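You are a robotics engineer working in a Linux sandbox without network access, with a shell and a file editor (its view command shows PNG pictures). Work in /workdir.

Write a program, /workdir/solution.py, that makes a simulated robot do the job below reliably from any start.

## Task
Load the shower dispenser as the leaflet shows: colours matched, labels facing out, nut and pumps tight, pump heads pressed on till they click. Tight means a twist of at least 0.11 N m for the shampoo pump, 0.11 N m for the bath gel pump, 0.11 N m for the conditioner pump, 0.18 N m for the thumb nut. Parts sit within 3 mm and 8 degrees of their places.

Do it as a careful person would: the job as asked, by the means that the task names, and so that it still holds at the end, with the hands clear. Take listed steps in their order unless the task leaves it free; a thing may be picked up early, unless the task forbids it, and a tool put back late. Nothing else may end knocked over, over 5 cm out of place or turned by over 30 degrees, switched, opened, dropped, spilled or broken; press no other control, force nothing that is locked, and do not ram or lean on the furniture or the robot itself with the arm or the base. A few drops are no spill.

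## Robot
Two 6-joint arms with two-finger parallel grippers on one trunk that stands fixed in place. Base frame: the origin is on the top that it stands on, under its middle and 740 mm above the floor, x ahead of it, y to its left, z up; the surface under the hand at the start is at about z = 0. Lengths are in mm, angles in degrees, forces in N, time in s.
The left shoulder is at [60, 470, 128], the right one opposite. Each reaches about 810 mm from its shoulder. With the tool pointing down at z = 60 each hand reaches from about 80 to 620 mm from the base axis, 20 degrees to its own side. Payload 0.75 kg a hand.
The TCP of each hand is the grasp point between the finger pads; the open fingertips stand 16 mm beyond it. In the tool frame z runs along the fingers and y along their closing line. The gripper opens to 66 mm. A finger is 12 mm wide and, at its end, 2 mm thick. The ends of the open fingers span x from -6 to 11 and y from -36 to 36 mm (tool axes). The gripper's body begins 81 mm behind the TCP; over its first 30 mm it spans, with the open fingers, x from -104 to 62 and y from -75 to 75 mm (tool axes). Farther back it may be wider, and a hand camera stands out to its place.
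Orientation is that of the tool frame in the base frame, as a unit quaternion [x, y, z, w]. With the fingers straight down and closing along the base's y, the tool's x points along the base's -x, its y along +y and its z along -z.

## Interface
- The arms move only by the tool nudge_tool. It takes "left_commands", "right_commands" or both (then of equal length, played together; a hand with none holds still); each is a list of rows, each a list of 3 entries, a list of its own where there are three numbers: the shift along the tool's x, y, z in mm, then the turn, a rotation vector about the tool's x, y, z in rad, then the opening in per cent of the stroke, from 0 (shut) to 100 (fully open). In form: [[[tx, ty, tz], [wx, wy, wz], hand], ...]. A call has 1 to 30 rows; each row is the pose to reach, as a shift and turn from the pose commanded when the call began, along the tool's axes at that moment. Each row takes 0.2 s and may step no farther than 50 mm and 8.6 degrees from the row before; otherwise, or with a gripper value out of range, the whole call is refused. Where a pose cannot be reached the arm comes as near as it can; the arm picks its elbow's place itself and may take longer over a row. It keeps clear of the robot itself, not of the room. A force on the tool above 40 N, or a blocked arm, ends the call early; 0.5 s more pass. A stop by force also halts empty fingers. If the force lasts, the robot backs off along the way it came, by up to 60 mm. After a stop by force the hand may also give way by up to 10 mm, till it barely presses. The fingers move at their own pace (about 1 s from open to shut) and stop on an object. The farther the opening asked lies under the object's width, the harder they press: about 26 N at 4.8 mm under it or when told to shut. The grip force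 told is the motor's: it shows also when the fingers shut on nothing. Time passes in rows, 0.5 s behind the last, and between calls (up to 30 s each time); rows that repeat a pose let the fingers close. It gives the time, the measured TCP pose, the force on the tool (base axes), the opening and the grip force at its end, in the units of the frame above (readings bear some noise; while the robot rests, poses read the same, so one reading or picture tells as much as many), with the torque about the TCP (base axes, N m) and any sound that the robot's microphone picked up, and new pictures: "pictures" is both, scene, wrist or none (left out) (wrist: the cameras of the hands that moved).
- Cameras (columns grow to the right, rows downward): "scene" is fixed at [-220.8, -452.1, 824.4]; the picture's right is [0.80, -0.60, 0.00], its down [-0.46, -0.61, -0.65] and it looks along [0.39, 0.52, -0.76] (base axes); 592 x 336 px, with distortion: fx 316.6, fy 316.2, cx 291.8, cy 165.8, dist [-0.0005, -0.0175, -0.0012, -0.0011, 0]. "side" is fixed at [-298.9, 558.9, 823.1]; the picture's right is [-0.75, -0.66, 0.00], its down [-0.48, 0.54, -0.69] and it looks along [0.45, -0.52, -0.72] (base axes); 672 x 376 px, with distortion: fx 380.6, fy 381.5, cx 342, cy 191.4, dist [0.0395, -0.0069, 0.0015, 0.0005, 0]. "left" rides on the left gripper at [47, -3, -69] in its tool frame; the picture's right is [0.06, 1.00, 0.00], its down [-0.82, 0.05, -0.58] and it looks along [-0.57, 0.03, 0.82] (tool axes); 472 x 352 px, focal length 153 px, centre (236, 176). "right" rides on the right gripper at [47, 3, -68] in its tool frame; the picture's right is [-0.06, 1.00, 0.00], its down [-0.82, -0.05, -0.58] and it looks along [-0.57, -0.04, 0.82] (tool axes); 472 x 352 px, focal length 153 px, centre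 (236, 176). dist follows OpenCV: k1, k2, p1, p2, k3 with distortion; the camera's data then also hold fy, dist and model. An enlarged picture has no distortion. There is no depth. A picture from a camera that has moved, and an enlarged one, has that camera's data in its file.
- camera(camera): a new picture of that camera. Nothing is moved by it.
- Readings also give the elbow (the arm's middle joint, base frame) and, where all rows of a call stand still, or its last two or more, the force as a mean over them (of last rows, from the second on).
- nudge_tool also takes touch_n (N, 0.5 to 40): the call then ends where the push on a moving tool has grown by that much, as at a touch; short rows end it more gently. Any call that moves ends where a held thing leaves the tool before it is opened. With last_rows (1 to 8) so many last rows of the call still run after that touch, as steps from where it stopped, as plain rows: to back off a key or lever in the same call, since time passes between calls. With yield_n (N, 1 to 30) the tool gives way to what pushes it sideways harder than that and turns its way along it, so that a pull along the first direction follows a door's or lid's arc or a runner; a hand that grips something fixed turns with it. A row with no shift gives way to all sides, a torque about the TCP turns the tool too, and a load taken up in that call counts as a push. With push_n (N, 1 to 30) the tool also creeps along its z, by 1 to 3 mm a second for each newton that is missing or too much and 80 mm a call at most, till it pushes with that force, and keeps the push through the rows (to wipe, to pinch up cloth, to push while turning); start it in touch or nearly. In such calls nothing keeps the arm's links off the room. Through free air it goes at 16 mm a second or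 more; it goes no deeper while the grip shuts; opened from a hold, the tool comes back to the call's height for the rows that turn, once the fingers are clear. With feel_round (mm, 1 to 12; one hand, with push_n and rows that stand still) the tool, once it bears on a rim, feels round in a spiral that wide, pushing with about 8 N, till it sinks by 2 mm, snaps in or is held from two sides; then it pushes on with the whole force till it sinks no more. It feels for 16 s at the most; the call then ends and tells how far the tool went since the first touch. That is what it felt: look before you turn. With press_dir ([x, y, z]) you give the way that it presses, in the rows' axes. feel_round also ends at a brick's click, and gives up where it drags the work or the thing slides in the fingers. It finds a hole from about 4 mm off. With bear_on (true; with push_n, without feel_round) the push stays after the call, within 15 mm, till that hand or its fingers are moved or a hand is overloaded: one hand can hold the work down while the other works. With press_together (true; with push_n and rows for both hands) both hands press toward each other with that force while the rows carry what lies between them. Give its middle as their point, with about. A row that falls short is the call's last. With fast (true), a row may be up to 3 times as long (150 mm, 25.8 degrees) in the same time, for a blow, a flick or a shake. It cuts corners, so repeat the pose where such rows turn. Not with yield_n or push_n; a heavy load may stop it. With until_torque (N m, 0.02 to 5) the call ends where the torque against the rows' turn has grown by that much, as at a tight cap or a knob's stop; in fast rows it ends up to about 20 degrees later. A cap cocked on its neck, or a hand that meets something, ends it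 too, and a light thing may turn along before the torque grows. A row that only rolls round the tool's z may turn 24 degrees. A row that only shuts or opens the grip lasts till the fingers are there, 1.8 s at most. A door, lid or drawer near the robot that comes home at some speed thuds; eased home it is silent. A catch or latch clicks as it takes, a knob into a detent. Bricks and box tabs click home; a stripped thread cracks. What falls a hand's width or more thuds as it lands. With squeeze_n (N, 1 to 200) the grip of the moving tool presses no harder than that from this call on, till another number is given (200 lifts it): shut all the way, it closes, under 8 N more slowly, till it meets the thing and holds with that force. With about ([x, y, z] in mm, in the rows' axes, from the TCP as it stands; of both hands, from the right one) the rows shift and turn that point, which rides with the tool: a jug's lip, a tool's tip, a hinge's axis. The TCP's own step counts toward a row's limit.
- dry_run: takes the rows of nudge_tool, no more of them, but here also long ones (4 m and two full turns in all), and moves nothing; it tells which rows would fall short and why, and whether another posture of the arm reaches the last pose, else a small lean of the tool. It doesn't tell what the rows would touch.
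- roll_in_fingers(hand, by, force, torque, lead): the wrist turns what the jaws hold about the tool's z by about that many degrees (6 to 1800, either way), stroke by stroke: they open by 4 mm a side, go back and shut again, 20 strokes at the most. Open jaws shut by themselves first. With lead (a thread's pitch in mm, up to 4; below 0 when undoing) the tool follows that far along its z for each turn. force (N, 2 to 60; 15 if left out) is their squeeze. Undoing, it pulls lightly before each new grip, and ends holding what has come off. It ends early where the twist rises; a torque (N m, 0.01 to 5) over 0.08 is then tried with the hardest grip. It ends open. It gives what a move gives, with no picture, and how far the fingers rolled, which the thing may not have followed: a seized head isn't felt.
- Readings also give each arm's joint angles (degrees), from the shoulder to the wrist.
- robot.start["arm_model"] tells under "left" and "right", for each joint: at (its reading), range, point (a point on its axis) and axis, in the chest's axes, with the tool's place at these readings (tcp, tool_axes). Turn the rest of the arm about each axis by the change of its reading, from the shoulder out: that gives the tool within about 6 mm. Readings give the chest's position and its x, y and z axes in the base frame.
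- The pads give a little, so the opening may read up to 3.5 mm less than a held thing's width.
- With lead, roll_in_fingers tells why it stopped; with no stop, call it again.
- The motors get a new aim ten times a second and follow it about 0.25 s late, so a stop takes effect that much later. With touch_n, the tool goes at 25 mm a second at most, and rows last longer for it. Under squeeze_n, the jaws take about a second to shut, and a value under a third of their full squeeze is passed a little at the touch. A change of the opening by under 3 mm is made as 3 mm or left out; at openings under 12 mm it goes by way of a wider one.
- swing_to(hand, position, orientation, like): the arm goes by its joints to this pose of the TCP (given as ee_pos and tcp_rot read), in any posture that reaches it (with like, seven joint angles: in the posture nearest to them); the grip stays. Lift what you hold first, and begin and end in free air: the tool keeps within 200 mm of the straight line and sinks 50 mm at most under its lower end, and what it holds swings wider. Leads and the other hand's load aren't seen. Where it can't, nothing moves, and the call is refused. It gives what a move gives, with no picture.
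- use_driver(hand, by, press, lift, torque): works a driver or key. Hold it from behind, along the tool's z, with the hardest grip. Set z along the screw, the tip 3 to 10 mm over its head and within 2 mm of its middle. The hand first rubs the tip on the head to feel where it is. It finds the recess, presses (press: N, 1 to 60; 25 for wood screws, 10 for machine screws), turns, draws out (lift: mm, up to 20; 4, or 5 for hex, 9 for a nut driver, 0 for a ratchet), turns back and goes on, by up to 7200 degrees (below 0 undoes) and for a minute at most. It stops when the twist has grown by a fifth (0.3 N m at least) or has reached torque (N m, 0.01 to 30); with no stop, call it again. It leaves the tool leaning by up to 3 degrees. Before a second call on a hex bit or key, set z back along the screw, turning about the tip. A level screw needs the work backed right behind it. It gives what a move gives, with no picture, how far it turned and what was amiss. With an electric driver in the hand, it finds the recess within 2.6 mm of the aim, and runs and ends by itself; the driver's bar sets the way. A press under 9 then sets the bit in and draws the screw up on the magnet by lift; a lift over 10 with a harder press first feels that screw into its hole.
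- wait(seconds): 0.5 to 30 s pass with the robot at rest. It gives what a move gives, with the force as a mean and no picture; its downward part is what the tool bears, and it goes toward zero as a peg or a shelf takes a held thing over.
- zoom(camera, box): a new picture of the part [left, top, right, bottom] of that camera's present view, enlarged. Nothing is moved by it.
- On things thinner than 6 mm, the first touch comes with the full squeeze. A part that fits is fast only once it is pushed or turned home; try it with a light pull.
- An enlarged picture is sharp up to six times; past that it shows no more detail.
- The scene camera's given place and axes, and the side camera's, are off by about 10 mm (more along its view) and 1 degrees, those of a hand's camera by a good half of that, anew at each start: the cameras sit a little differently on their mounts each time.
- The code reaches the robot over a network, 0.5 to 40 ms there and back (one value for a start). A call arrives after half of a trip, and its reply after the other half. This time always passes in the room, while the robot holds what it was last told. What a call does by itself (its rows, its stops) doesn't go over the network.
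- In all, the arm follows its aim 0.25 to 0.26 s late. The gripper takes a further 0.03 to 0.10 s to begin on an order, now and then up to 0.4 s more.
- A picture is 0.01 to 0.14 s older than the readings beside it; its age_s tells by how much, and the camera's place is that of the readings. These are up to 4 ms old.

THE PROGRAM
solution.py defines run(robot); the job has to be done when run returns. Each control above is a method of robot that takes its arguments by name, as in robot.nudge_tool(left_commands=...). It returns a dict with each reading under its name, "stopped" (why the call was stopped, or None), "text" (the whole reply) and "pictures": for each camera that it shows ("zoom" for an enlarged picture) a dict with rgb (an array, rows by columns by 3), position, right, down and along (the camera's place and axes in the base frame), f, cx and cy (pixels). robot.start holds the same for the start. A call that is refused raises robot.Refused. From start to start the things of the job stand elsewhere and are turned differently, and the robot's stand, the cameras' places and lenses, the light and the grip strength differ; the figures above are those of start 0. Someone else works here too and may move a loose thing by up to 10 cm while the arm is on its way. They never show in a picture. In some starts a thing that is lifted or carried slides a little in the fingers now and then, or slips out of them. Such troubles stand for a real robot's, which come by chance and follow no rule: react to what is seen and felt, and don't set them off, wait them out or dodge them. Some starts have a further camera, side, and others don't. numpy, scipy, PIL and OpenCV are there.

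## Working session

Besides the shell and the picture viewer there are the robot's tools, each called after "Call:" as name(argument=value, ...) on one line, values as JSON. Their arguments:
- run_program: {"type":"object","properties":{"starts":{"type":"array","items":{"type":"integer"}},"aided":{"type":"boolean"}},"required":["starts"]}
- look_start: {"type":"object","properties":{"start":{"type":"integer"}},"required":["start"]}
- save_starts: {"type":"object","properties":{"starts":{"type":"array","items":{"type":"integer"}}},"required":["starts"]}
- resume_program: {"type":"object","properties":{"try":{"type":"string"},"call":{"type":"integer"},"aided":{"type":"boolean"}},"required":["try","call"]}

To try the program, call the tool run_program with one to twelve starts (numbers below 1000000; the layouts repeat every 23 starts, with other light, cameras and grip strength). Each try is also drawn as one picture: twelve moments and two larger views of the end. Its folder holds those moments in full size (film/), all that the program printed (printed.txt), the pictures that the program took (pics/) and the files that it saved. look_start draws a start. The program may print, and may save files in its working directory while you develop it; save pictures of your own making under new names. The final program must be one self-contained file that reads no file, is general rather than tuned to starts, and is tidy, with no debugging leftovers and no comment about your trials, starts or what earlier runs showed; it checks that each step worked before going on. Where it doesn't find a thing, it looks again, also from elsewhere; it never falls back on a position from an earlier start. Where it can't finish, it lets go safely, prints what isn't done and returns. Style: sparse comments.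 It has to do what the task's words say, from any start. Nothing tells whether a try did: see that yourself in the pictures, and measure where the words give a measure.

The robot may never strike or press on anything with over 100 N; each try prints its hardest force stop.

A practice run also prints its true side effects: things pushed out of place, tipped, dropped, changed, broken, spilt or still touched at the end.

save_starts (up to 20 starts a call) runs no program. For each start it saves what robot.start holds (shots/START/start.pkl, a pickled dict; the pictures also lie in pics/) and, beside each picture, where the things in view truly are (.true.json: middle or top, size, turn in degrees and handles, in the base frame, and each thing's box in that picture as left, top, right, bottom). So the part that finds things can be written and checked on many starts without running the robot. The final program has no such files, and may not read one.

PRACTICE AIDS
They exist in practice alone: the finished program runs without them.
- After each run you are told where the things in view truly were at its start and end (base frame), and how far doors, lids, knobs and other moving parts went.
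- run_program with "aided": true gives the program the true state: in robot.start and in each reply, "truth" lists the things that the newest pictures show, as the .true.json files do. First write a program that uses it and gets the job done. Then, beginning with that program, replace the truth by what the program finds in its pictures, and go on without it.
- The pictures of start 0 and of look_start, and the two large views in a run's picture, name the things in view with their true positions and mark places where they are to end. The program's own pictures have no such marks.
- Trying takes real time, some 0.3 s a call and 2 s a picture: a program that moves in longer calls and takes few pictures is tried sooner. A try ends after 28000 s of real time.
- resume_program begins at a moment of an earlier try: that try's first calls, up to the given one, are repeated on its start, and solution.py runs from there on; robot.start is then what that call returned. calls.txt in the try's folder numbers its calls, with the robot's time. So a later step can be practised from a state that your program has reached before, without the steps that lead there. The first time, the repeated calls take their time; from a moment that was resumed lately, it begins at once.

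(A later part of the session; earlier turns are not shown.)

View /workdir/tmp/a.png

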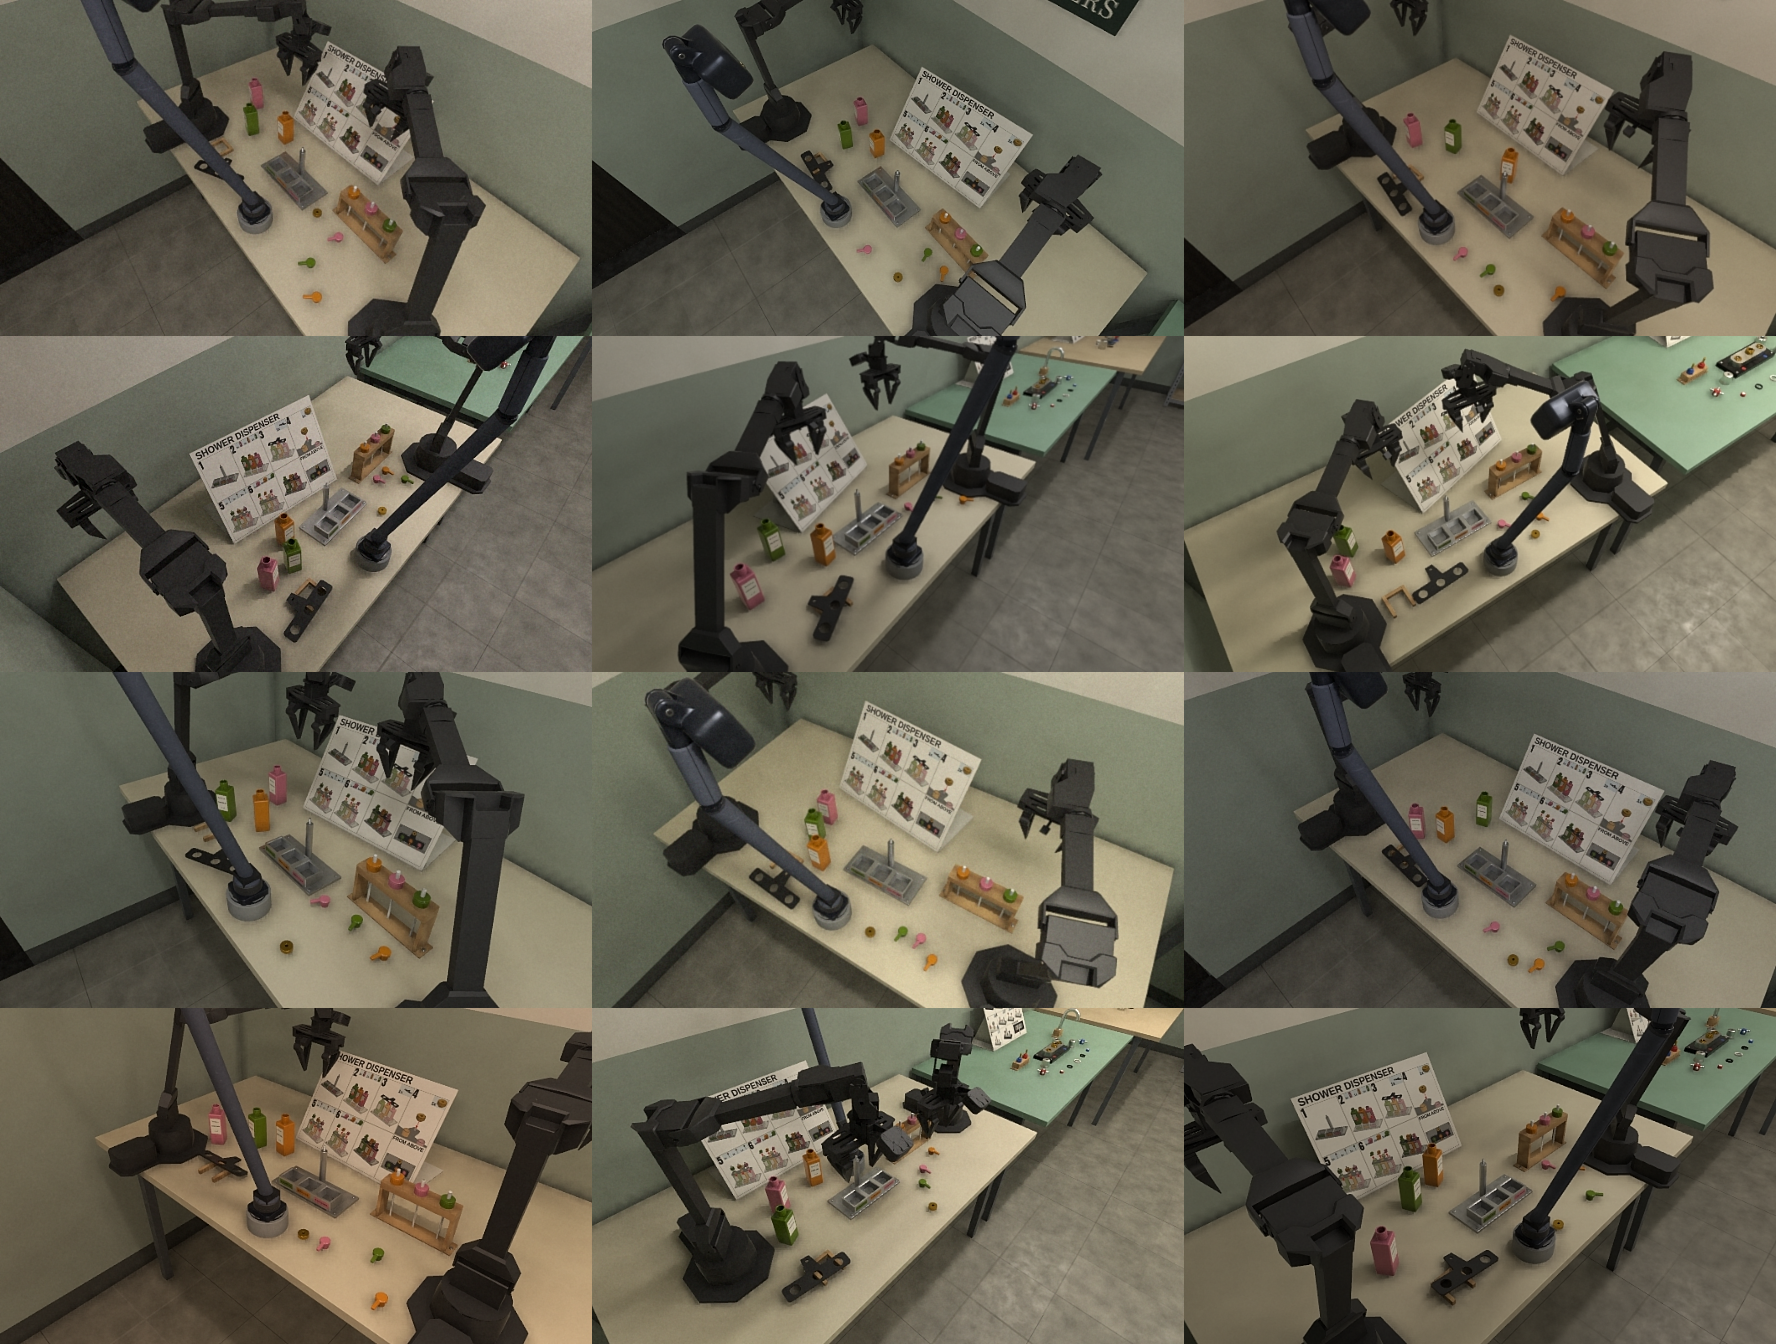

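```bash
cd /workdir; python3 - <<'E'
import pickle,cv2,numpy as np
ims=[]
for s in range(12,24):
    d=pickle.load(open(f'shots/{s}/start.pkl','rb'))
    ims.append(cv2.resize(d['pictures']['scene']['rgb'],(592,336)))
    print(s,list(d['pictures']),d['pictures']['scene']['f'],d['pictures']['scene']['position'],d['pictures']['left']['f'],d['left_ee_pos'],d['right_ee_pos'],d['left_tcp_rot'],d['right_tcp_rot'])
g=np.vstack([np.hstack(ims[i*3:i*3+3]) for i in range(4)])
cv2.imwrite('tmp/a.png',g[...,::-1])
E
cat > solution.py <<'E'
import numpy as np, cv2, pickle
def run(robot):
    for cam,box in [('scene',[300,50,450,200]),('scene',[260,150,350,230]),('scene',[330,195,430,280]),('side',[300,150,420,260]),('scene',[190,130,270,210])]:
        r=robot.zoom(camera=cam,box=box)
        p=r['pictures']['zoom']
        print(r['text'],{k:(v.shape if k=='rgb' else v) for k,v in p.items()})
E
```

```text
12 ['scene', 'right', 'left', 'side'] 386.7 [-354.4 -606.9  727.1] 152.6 [300.6, 470.1, 324.9] [261.8, -325.9, 366.4] [-0.001, 1.0, 0.001, -0.006] [-0.002, 1.0, -0.002, -0.005]
13 ['scene', 'right', 'left', 'side'] 381.4 [-339.6  449.8  966. ] 152.6 [396.3, 469.5, 262.7] [366.8, -378.1, 269.3] [0.0, 1.0, 0.002, -0.008] [-0.002, 1.0, -0.001, -0.007]
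14 ['scene', 'right', 'left', 'side'] 399.0 [-395.2  543.6  869.2] 152.6 [300.7, 470.5, 325.6] [286.5, -305.3, 355.5] [-0.001, 1.0, 0.0, -0.004] [-0.001, 1.0, -0.004, -0.004]
15 ['scene', 'right', 'left', 'side'] 401.4 [-490.4 -283.9  828.9] 152.6 [300.7, 470.5, 325.1] [284.8, -307.1, 346.5] [0.0, 1.0, -0.001, -0.005] [0.0, 1.0, -0.004, -0.003]
16 ['scene', 'right', 'left', 'side'] 381.4 [-204.6 -436.   877.7] 152.6 [283.2, 53.9, 267.9] [341.6, -239.9, 269.2] [0.003, 1.0, 0.007, -0.003] [-0.003, 1.0, -0.003, -0.006]
17 ['scene', 'right', 'left', 'side'] 456.1 [-850.9  458.1 1399.3] 152.6 [286.7, 36.9, 267.7] [273.3, -224.8, 319.5] [0.002, 1.0, 0.008, -0.003] [-0.001, 1.0, -0.005, -0.004]
18 ['scene', 'right', 'left', 'side'] 433.4 [-340.9  585.1  902.6] 152.6 [397.1, 470.2, 298.1] [296.0, -335.2, 302.5] [0.002, 1.0, 0.001, -0.005] [0.0, 1.0, -0.004, -0.004]
19 ['scene', 'right', 'left', 'side'] 338.0 [-284.8  443.4  914.3] 152.6 [300.1, 470.0, 316.3] [302.5, -289.2, 321.4] [-0.001, 1.0, 0.001, -0.007] [-0.001, 1.0, -0.004, -0.003]
20 ['scene', 'right', 'left', 'side'] 431.7 [-396.   580.   814.2] 152.6 [300.2, 470.3, 325.2] [267.3, -322.0, 341.1] [0.0, 1.0, -0.001, -0.005] [-0.002, 1.0, -0.004, -0.005]
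21 ['scene', 'right', 'left', 'side'] 380.9 [-124.3 -571.6  760.8] 152.6 [340.1, 242.7, 269.2] [337.7, -103.3, 268.5] [0.001, 1.0, 0.004, -0.006] [-0.002, 1.0, -0.006, -0.004]
22 ['scene', 'right', 'left', 'side'] 456.1 [-503.2 -242.8  788.9] 152.6 [264.6, 114.9, 295.6] [316.7, -155.6, 268.9] [0.003, 1.0, 0.006, -0.004] [-0.003, 1.0, -0.005, -0.005]
23 ['scene', 'right', 'left', 'side'] 330.5 [-274.5 -533.6  709.8] 152.6 [259.2, 127.6, 295.3] [328.5, -127.9, 268.1] [0.002, 1.0, 0.007, -0.003] [-0.003, 1.0, -0.006, -0.005]
```

View /workdir/tmp/a.png

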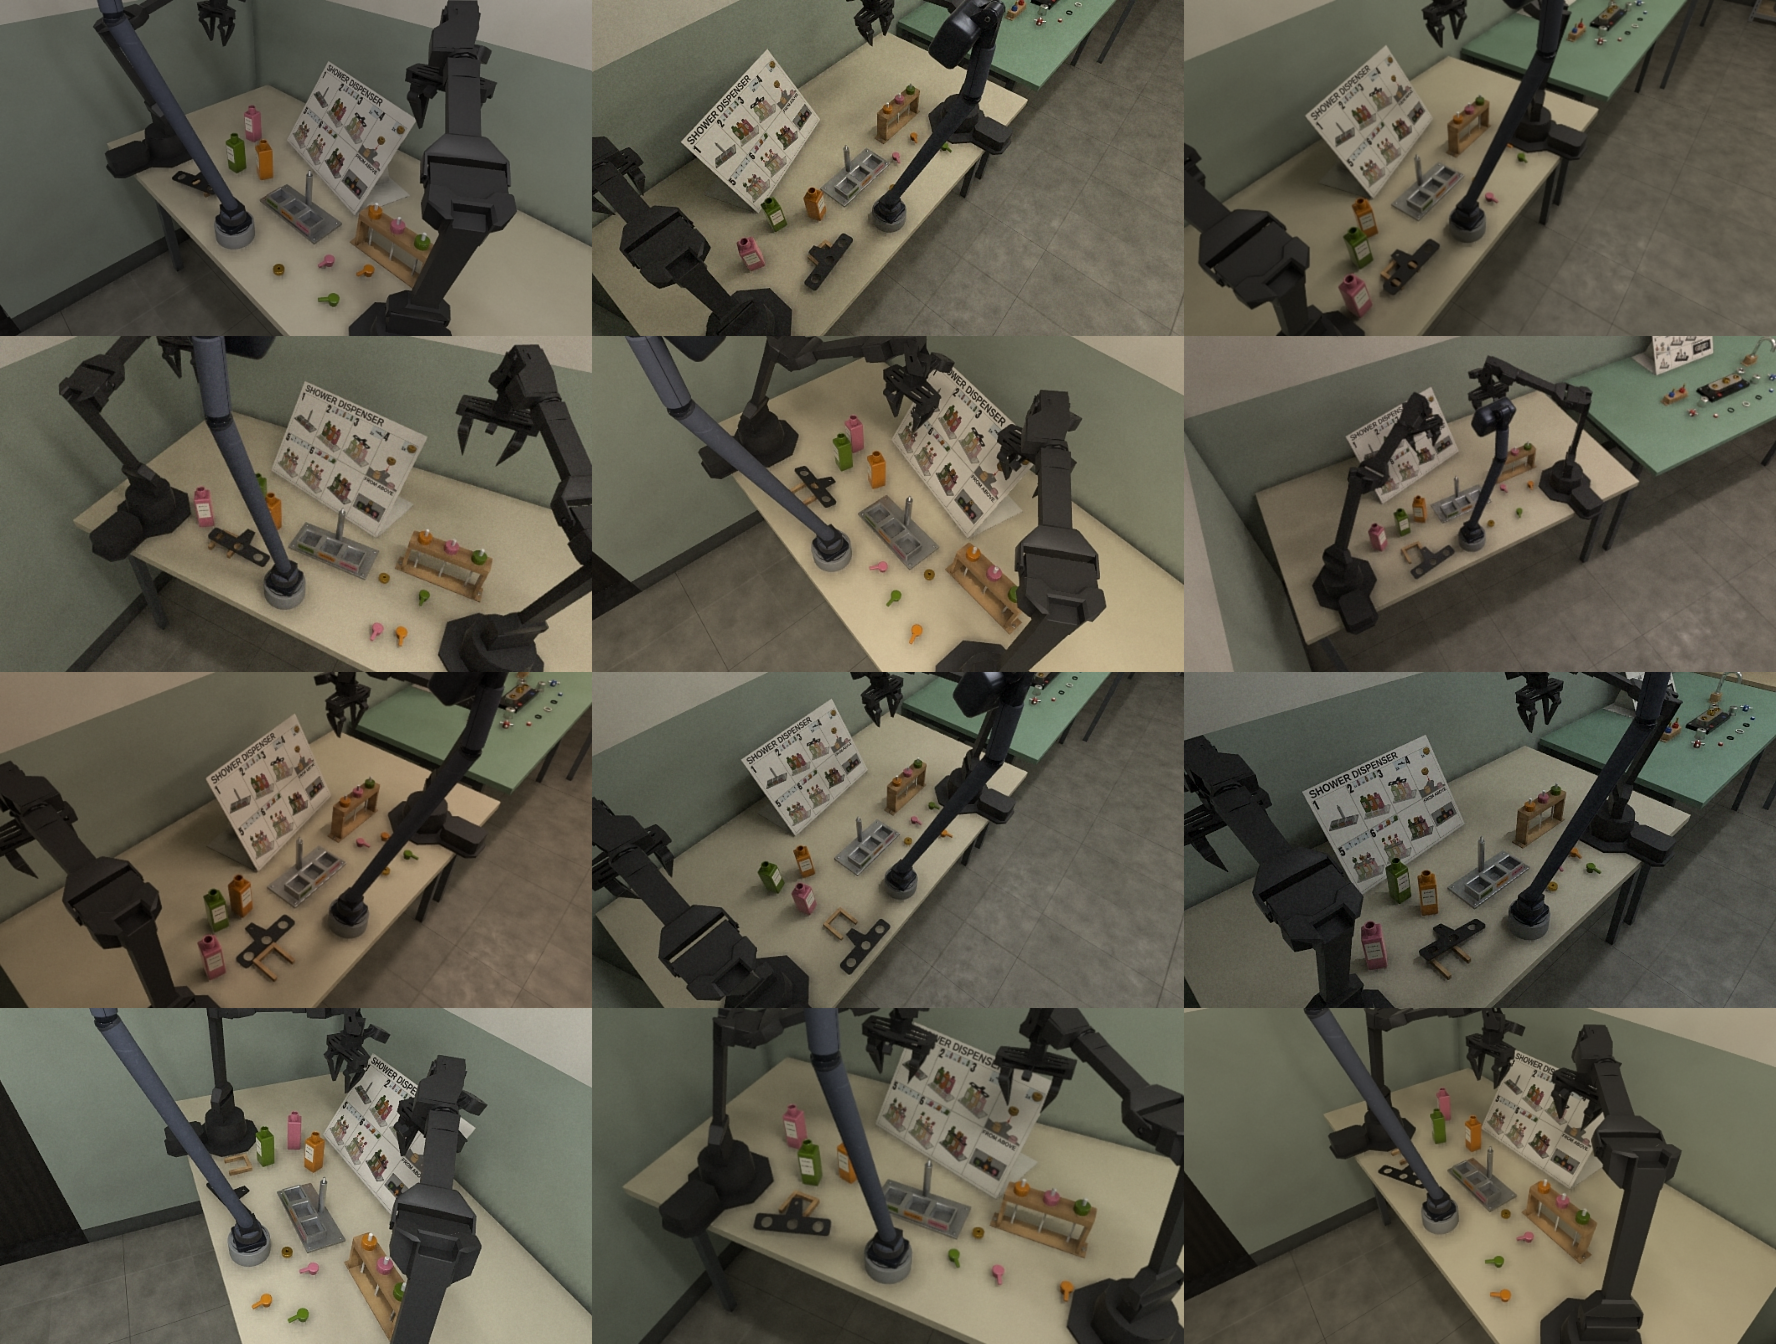

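Call:
run_program(starts=[1], aided=true)

```text
start 1: the program ran to its end; ended at 0 s after 5 calls; force stops 0; side effects: none; picture: runs/003_start1/film.png
truly, at the start (base frame, mm): square shampoo bottle middle [191.0, 221.0, 63.0], turned -109.0 degrees; square bath gel bottle middle [259.0, 119.0, 63.0], turned -99.0 degrees; square conditioner bottle middle [303.0, 280.0, 63.0], turned -105.0 degrees; locking yoke middle [53.0, 175.0, 17.0], turned -95.0 degrees; thumb nut middle [27.0, -285.0, 8.0], turned -60.0 degrees; shampoo pump middle [220.0, -382.0, 79.0], turned -90.0 degrees; bath gel pump middle [220.0, -258.0, 79.0], turned -90.0 degrees; conditioner pump middle [220.0, -320.0, 79.0], turned -90.0 degrees; shampoo pump head middle [136.0, -288.0, 11.0], turned -71.0 degrees; bath gel pump head middle [138.0, -361.0, 11.0], turned -57.0 degrees; conditioner pump head middle [-4.0, -159.0, 11.0], turned -117.0 degrees
truly, at the end (base frame, mm): square shampoo bottle middle [191.0, 221.0, 63.0], turned -109.0 degrees; square bath gel bottle middle [259.0, 119.0, 63.0], turned -99.0 degrees; square conditioner bottle middle [303.0, 280.0, 63.0], turned -105.0 degrees; locking yoke middle [53.0, 175.0, 17.0], turned -95.0 degrees; thumb nut middle [27.0, -285.0, 8.0], turned -60.0 degrees; shampoo pump middle [220.0, -382.0, 79.0], turned -90.0 degrees; bath gel pump middle [220.0, -258.0, 79.0], turned -90.0 degrees; conditioner pump middle [220.0, -320.0, 79.0], turned -90.0 degrees; shampoo pump head middle [136.0, -288.0, 11.0], turned -71.0 degrees; bath gel pump head middle [138.0, -361.0, 11.0], turned -57.0 degrees; conditioner pump head middle [-4.0, -159.0, 11.0], turned -117.0 degrees
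2.22 times; it has an f, cx and cy of its own {'position': array([-168.7, -446.2,  986.2]), 'right': array([ 0.7869, -0.617 ,  0.    ]), 'down': array([-0.5121, -0.6532, -0.5577]), 'along': array([ 0.3441,  0.4389, -0.83  ]), 'f': 722.9, 'cx': 110.3, 'cy': 257.9, 'age_s': 0.058, 'rgb': (335, 592, 3)}
4.17 times; it has an f, cx and cy of its own {'position': array([-168.7, -446.2,  986.2]), 'right': array([ 0.7869, -0.617 ,  0.    ]), 'down': array([-0.5121, -0.6532, -0.5577]), 'along': array([ 0.3441,  0.4389, -0.83  ]), 'f': 1357.1, 'cx': 240.6, 'cy': 65.9, 'age_s': 0.078, 'rgb': (335, 592, 3)}
3.91 times; it has an f, cx and cy of its own {'position': array([-168.7, -446.2,  986.2]), 'right': array([ 0.7869, -0.617 ,  0.    ]), 'down': array([-0.5121, -0.6532, -0.5577]), 'along': array([ 0.3441,  0.4389, -0.83  ]), 'f': 1271.7, 'cx': -50.0, 'cy': -114.4, 'age_s': 0.041, 'rgb': (335, 592, 3)}
3.45 times; it has an f, cx and cy of its own {'position': array([-162.4,  487. ,  986.6]), 'right': array([-0.8507, -0.5256,  0.    ]), 'down': array([-0.4242,  0.6866, -0.5905]), 'along': array([ 0.3104, -0.5023, -0.8071]), 'f': 1406.5, 'cx': 274.1, 'cy': 142.1, 'age_s': 0.094, 'rgb': (378, 672, 3)}
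4.18 times; it has an f, cx and cy of its own {'position': array([-168.7, -446.2,  986.2]), 'right': array([ 0.7869, -0.617 ,  0.    ]), 'down': array([-0.5121, -0.6532, -0.5577]), 'along': array([ 0.3441,  0.4389, -0.83  ]), 'f': 1358.5, 'cx': 553.9, 'cy': 149.5, 'age_s': 0.081, 'rgb': (335, 592, 3)}
```

```bash
cd /workdir; ls -R runs | head -40; cat runs/*/calls.txt
cat > solution.py <<'E'
import numpy as np, cv2, pickle
def run(robot):
    B=[]
    for y in (60,105,150):
        for x in (285,350):
            B.append(('scene',[x,y,x+99,y+56]))
    B+=[('scene',[255,165,354,225]),('scene',[320,205,419,275]),('scene',[180,140,279,200]),('scene',[220,90,319,160]),('scene',[260,235,359,291]),('side',[300,160,412,240])]
    for cam,box in B:
        r=robot.zoom(camera=cam,box=box)
E
```

```text
runs:
003_start1

runs/003_start1:
calls.txt
film
film.png
pics
printed.txt
solution.py

runs/003_start1/film:
00_0s.png
01_0s.png
02_0s.png
03_0s.png
04_0s.png
05_0s.png
06_0s.png
07_0s.png
08_0s.png
09_0s.png
10_0s.png
11_0s.png

runs/003_start1/pics:
000_left.json
000_left.png
000_right.json
000_right.png
000_scene.json
000_scene.png
000_side.json
000_side.png
001_zoom.json
001_zoom.png
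002_zoom.json
002_zoom.png
003_zoom.json
003_zoom.png
1 0.0 s zoom
2 0.1 s zoom
3 0.1 s zoom
4 0.1 s zoom
5 0.1 s zoom
```

Call:
run_program(starts=[1])

```text
start 1: the program ran to its end; ended at 0 s after 12 calls; force stops 0; side effects: none; picture: runs/004_start1/film.png
truly, at the start (base frame, mm): square shampoo bottle middle [191.0, 221.0, 63.0], turned -109.0 degrees; square bath gel bottle middle [259.0, 119.0, 63.0], turned -99.0 degrees; square conditioner bottle middle [303.0, 280.0, 63.0], turned -105.0 degrees; locking yoke middle [53.0, 175.0, 17.0], turned -95.0 degrees; thumb nut middle [27.0, -285.0, 8.0], turned -60.0 degrees; shampoo pump middle [220.0, -382.0, 79.0], turned -90.0 degrees; bath gel pump middle [220.0, -258.0, 79.0], turned -90.0 degrees; conditioner pump middle [220.0, -320.0, 79.0], turned -90.0 degrees; shampoo pump head middle [136.0, -288.0, 11.0], turned -71.0 degrees; bath gel pump head middle [138.0, -361.0, 11.0], turned -57.0 degrees; conditioner pump head middle [-4.0, -159.0, 11.0], turned -117.0 degrees
truly, at the end (base frame, mm): square shampoo bottle middle [191.0, 221.0, 63.0], turned -109.0 degrees; square bath gel bottle middle [259.0, 119.0, 63.0], turned -99.0 degrees; square conditioner bottle middle [303.0, 280.0, 63.0], turned -105.0 degrees; locking yoke middle [53.0, 175.0, 17.0], turned -95.0 degrees; thumb nut middle [27.0, -285.0, 8.0], turned -60.0 degrees; shampoo pump middle [220.0, -382.0, 79.0], turned -90.0 degrees; bath gel pump middle [220.0, -258.0, 79.0], turned -90.0 degrees; conditioner pump middle [220.0, -320.0, 79.0], turned -90.0 degrees; shampoo pump head middle [136.0, -288.0, 11.0], turned -71.0 degrees; bath gel pump head middle [138.0, -361.0, 11.0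], turned -57.0 degrees; conditioner pump head middle [-4.0, -159.0, 11.0], turned -117.0 degrees
```

```bash
cd /workdir; cat > tile.py <<'E'
import sys,cv2,numpy as np,glob
def tile(files,out,cols=3,scale=1.0,label=True):
    ims=[cv2.imread(f) if isinstance(f,str) else f for f in files]
    ims=[cv2.resize(i,None,fx=scale,fy=scale,interpolation=cv2.INTER_CUBIC if scale>1 else cv2.INTER_AREA) for i in ims]
    h=max(i.shape[0] for i in ims);w=max(i.shape[1] for i in ims)
    rows=(len(ims)+cols-1)//cols
    g=np.zeros((rows*h,cols*w,3),np.uint8)
    for k,i in enumerate(ims):
        i=i.copy()
        if label and isinstance(files[k],str): cv2.putText(i,files[k].split('/')[-1][:-4],(3,14),0,0.45,(0,255,255),1)
        g[k//cols*h:k//cols*h+i.shape[0],k%cols*w:k%cols*w+i.shape[1]]=i
    cv2.imwrite(out,g)
if __name__=='__main__':
    tile(sys.argv[4:],sys.argv[1],int(sys.argv[2]),float(sys.argv[3]))
E
python3 tile.py tmp/a.png 2 1.5 runs/004_start1/pics/00[1-6]_zoom.png; python3 tile.py tmp/b.png 2 1.5 runs/004_start1/pics/00[7-9]_zoom.png runs/004_start1/pics/01*_zoom.png
```

```text
(no output)
```

View /workdir/tmp/a.png

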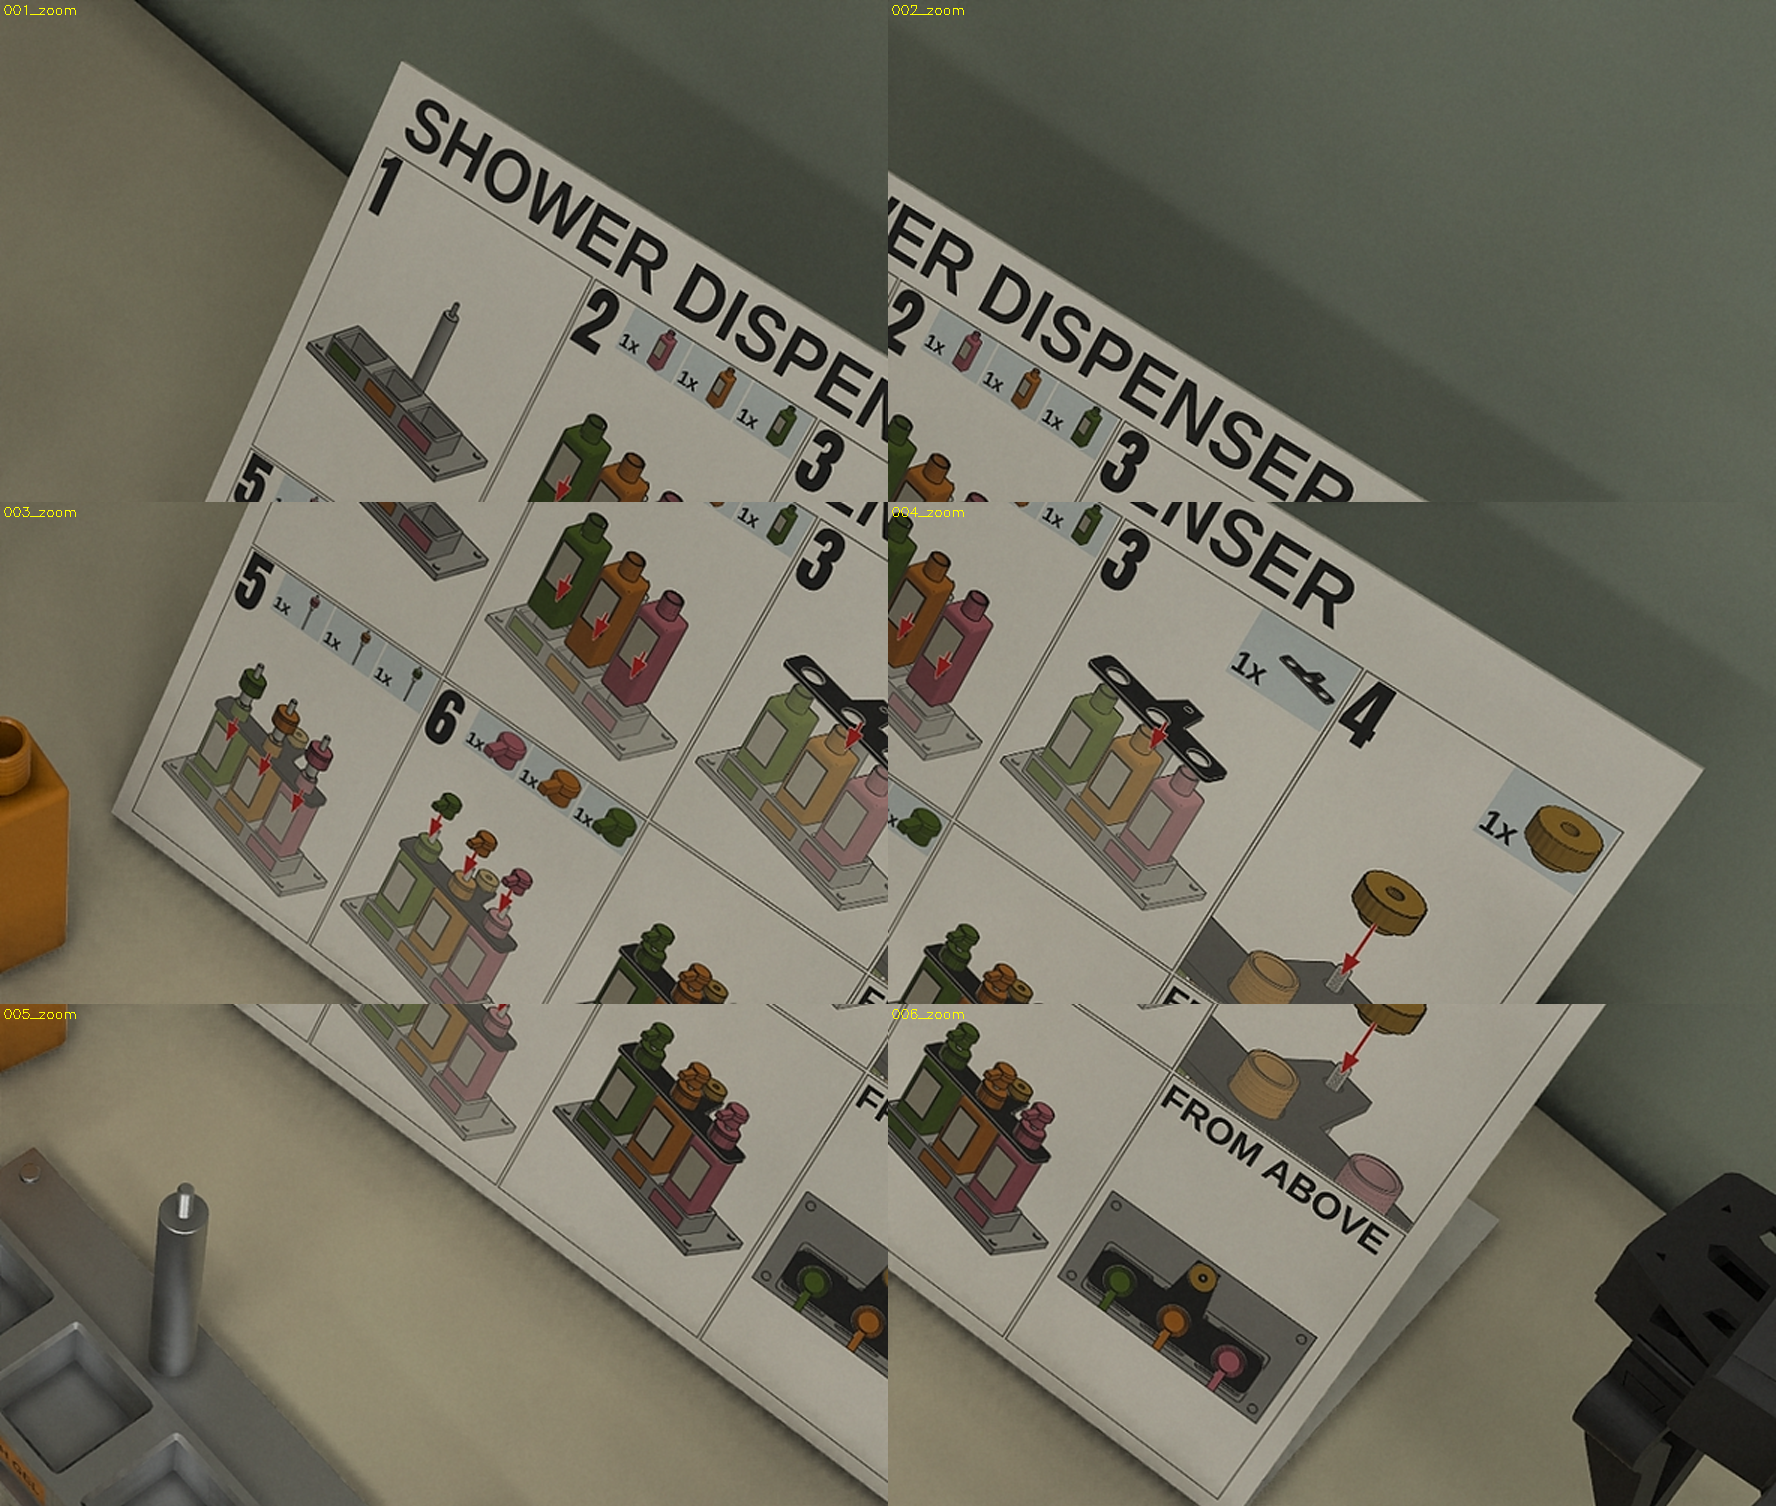

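View /workdir/tmp/b.png

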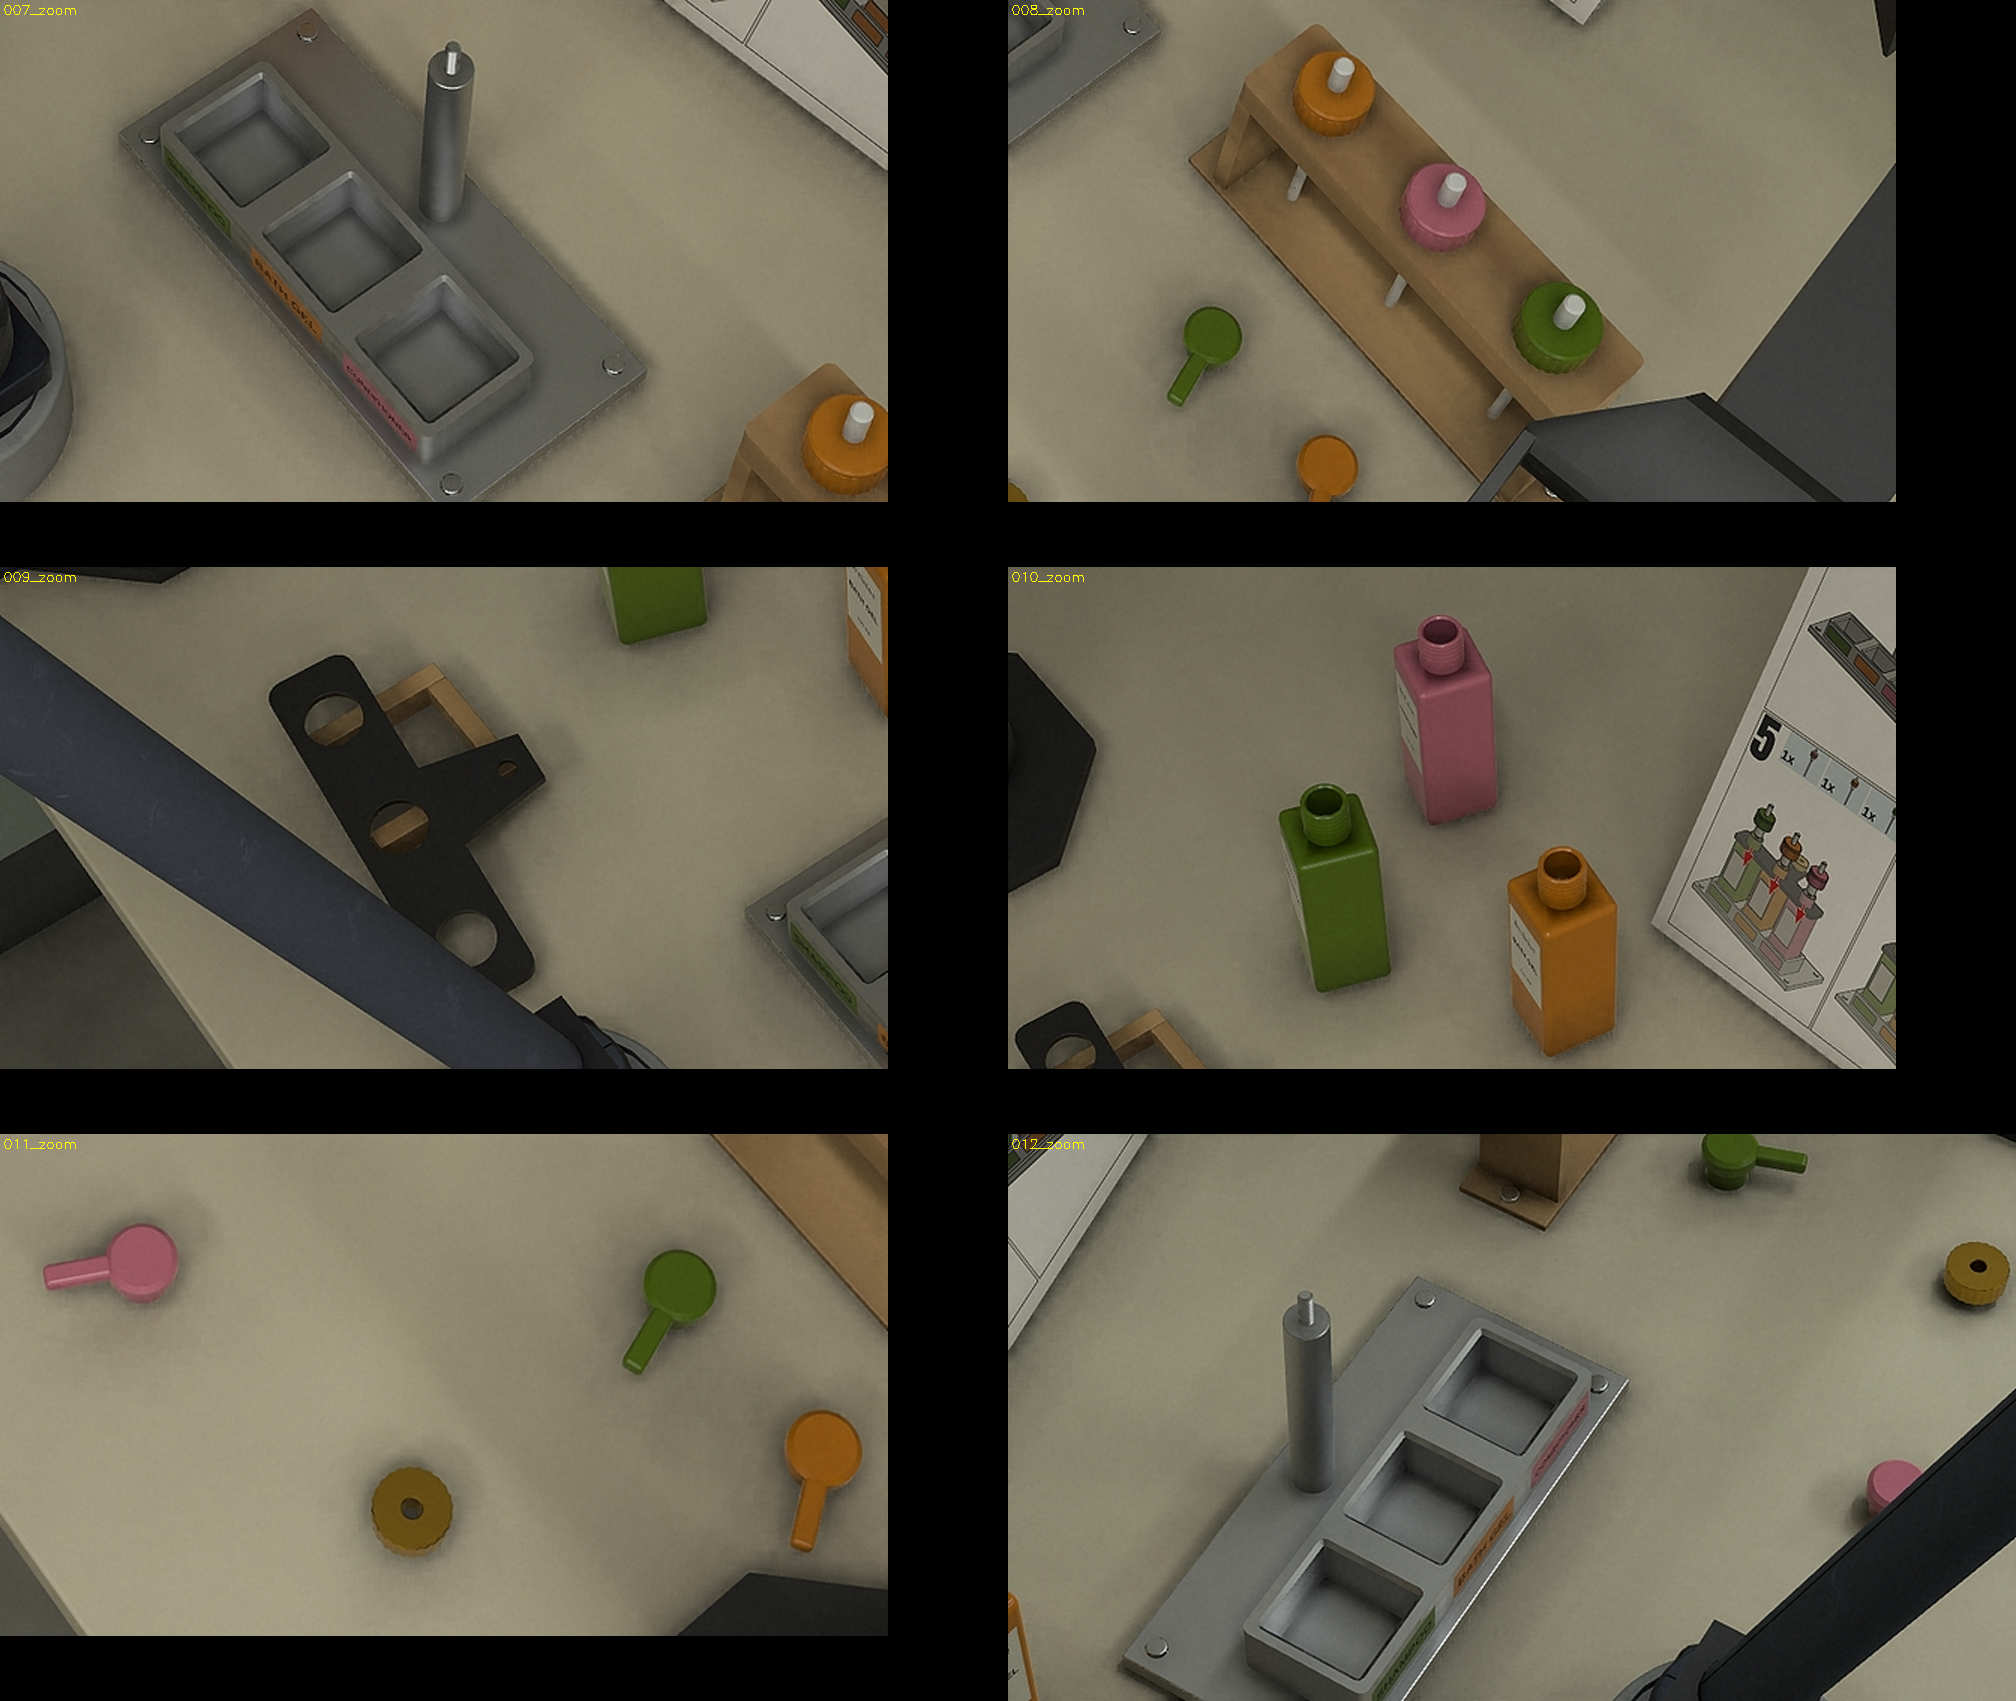

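Call:
look_start(start=10)

```text
time_s: 0.0
left_ee_pos: [282.1, 60.3, 267.8]
left_tcp_rot: [0.004, 1.0, 0.007, -0.005]
left_ft_force: [0.5, 0.2, 1.7]
left_torque: [0.0, -0.04, 0.02]
left_opening: 65.9
left_gripper_force: 0.1
left_joint angles: [61.5, 26.0, 0.0, 45.3, 0.1, 109.6, 61.2]
left_elbow: [148.1, 306.9, 371.1]
right_ee_pos: [282.2, -213.1, 299.4]
right_tcp_rot: [-0.002, 1.0, -0.004, -0.004]
right_ft_force: [0.0, -0.8, -0.5]
right_torque: [-0.02, 0.0, 0.01]
right_opening: 65.9
right_gripper_force: 0.0
right_joint angles: [49.1, -1.8, 0.0, 78.4, 0.1, 104.1, 48.8]
right_elbow: [93.0, -432.0, 430.1]
chest position: [-0.1, -0.1, 128.0]
chest axes: [[1.0, -0.0002, 0.0], [0.0002, 1.0, 0.0], [0.0, 0.0, 1.0]]
pictures: runs/005_start10/pics/000_scene.png, runs/005_start10/pics/000_right.png, runs/005_start10/pics/000_left.png, runs/005_start10/pics/000_side.png
```

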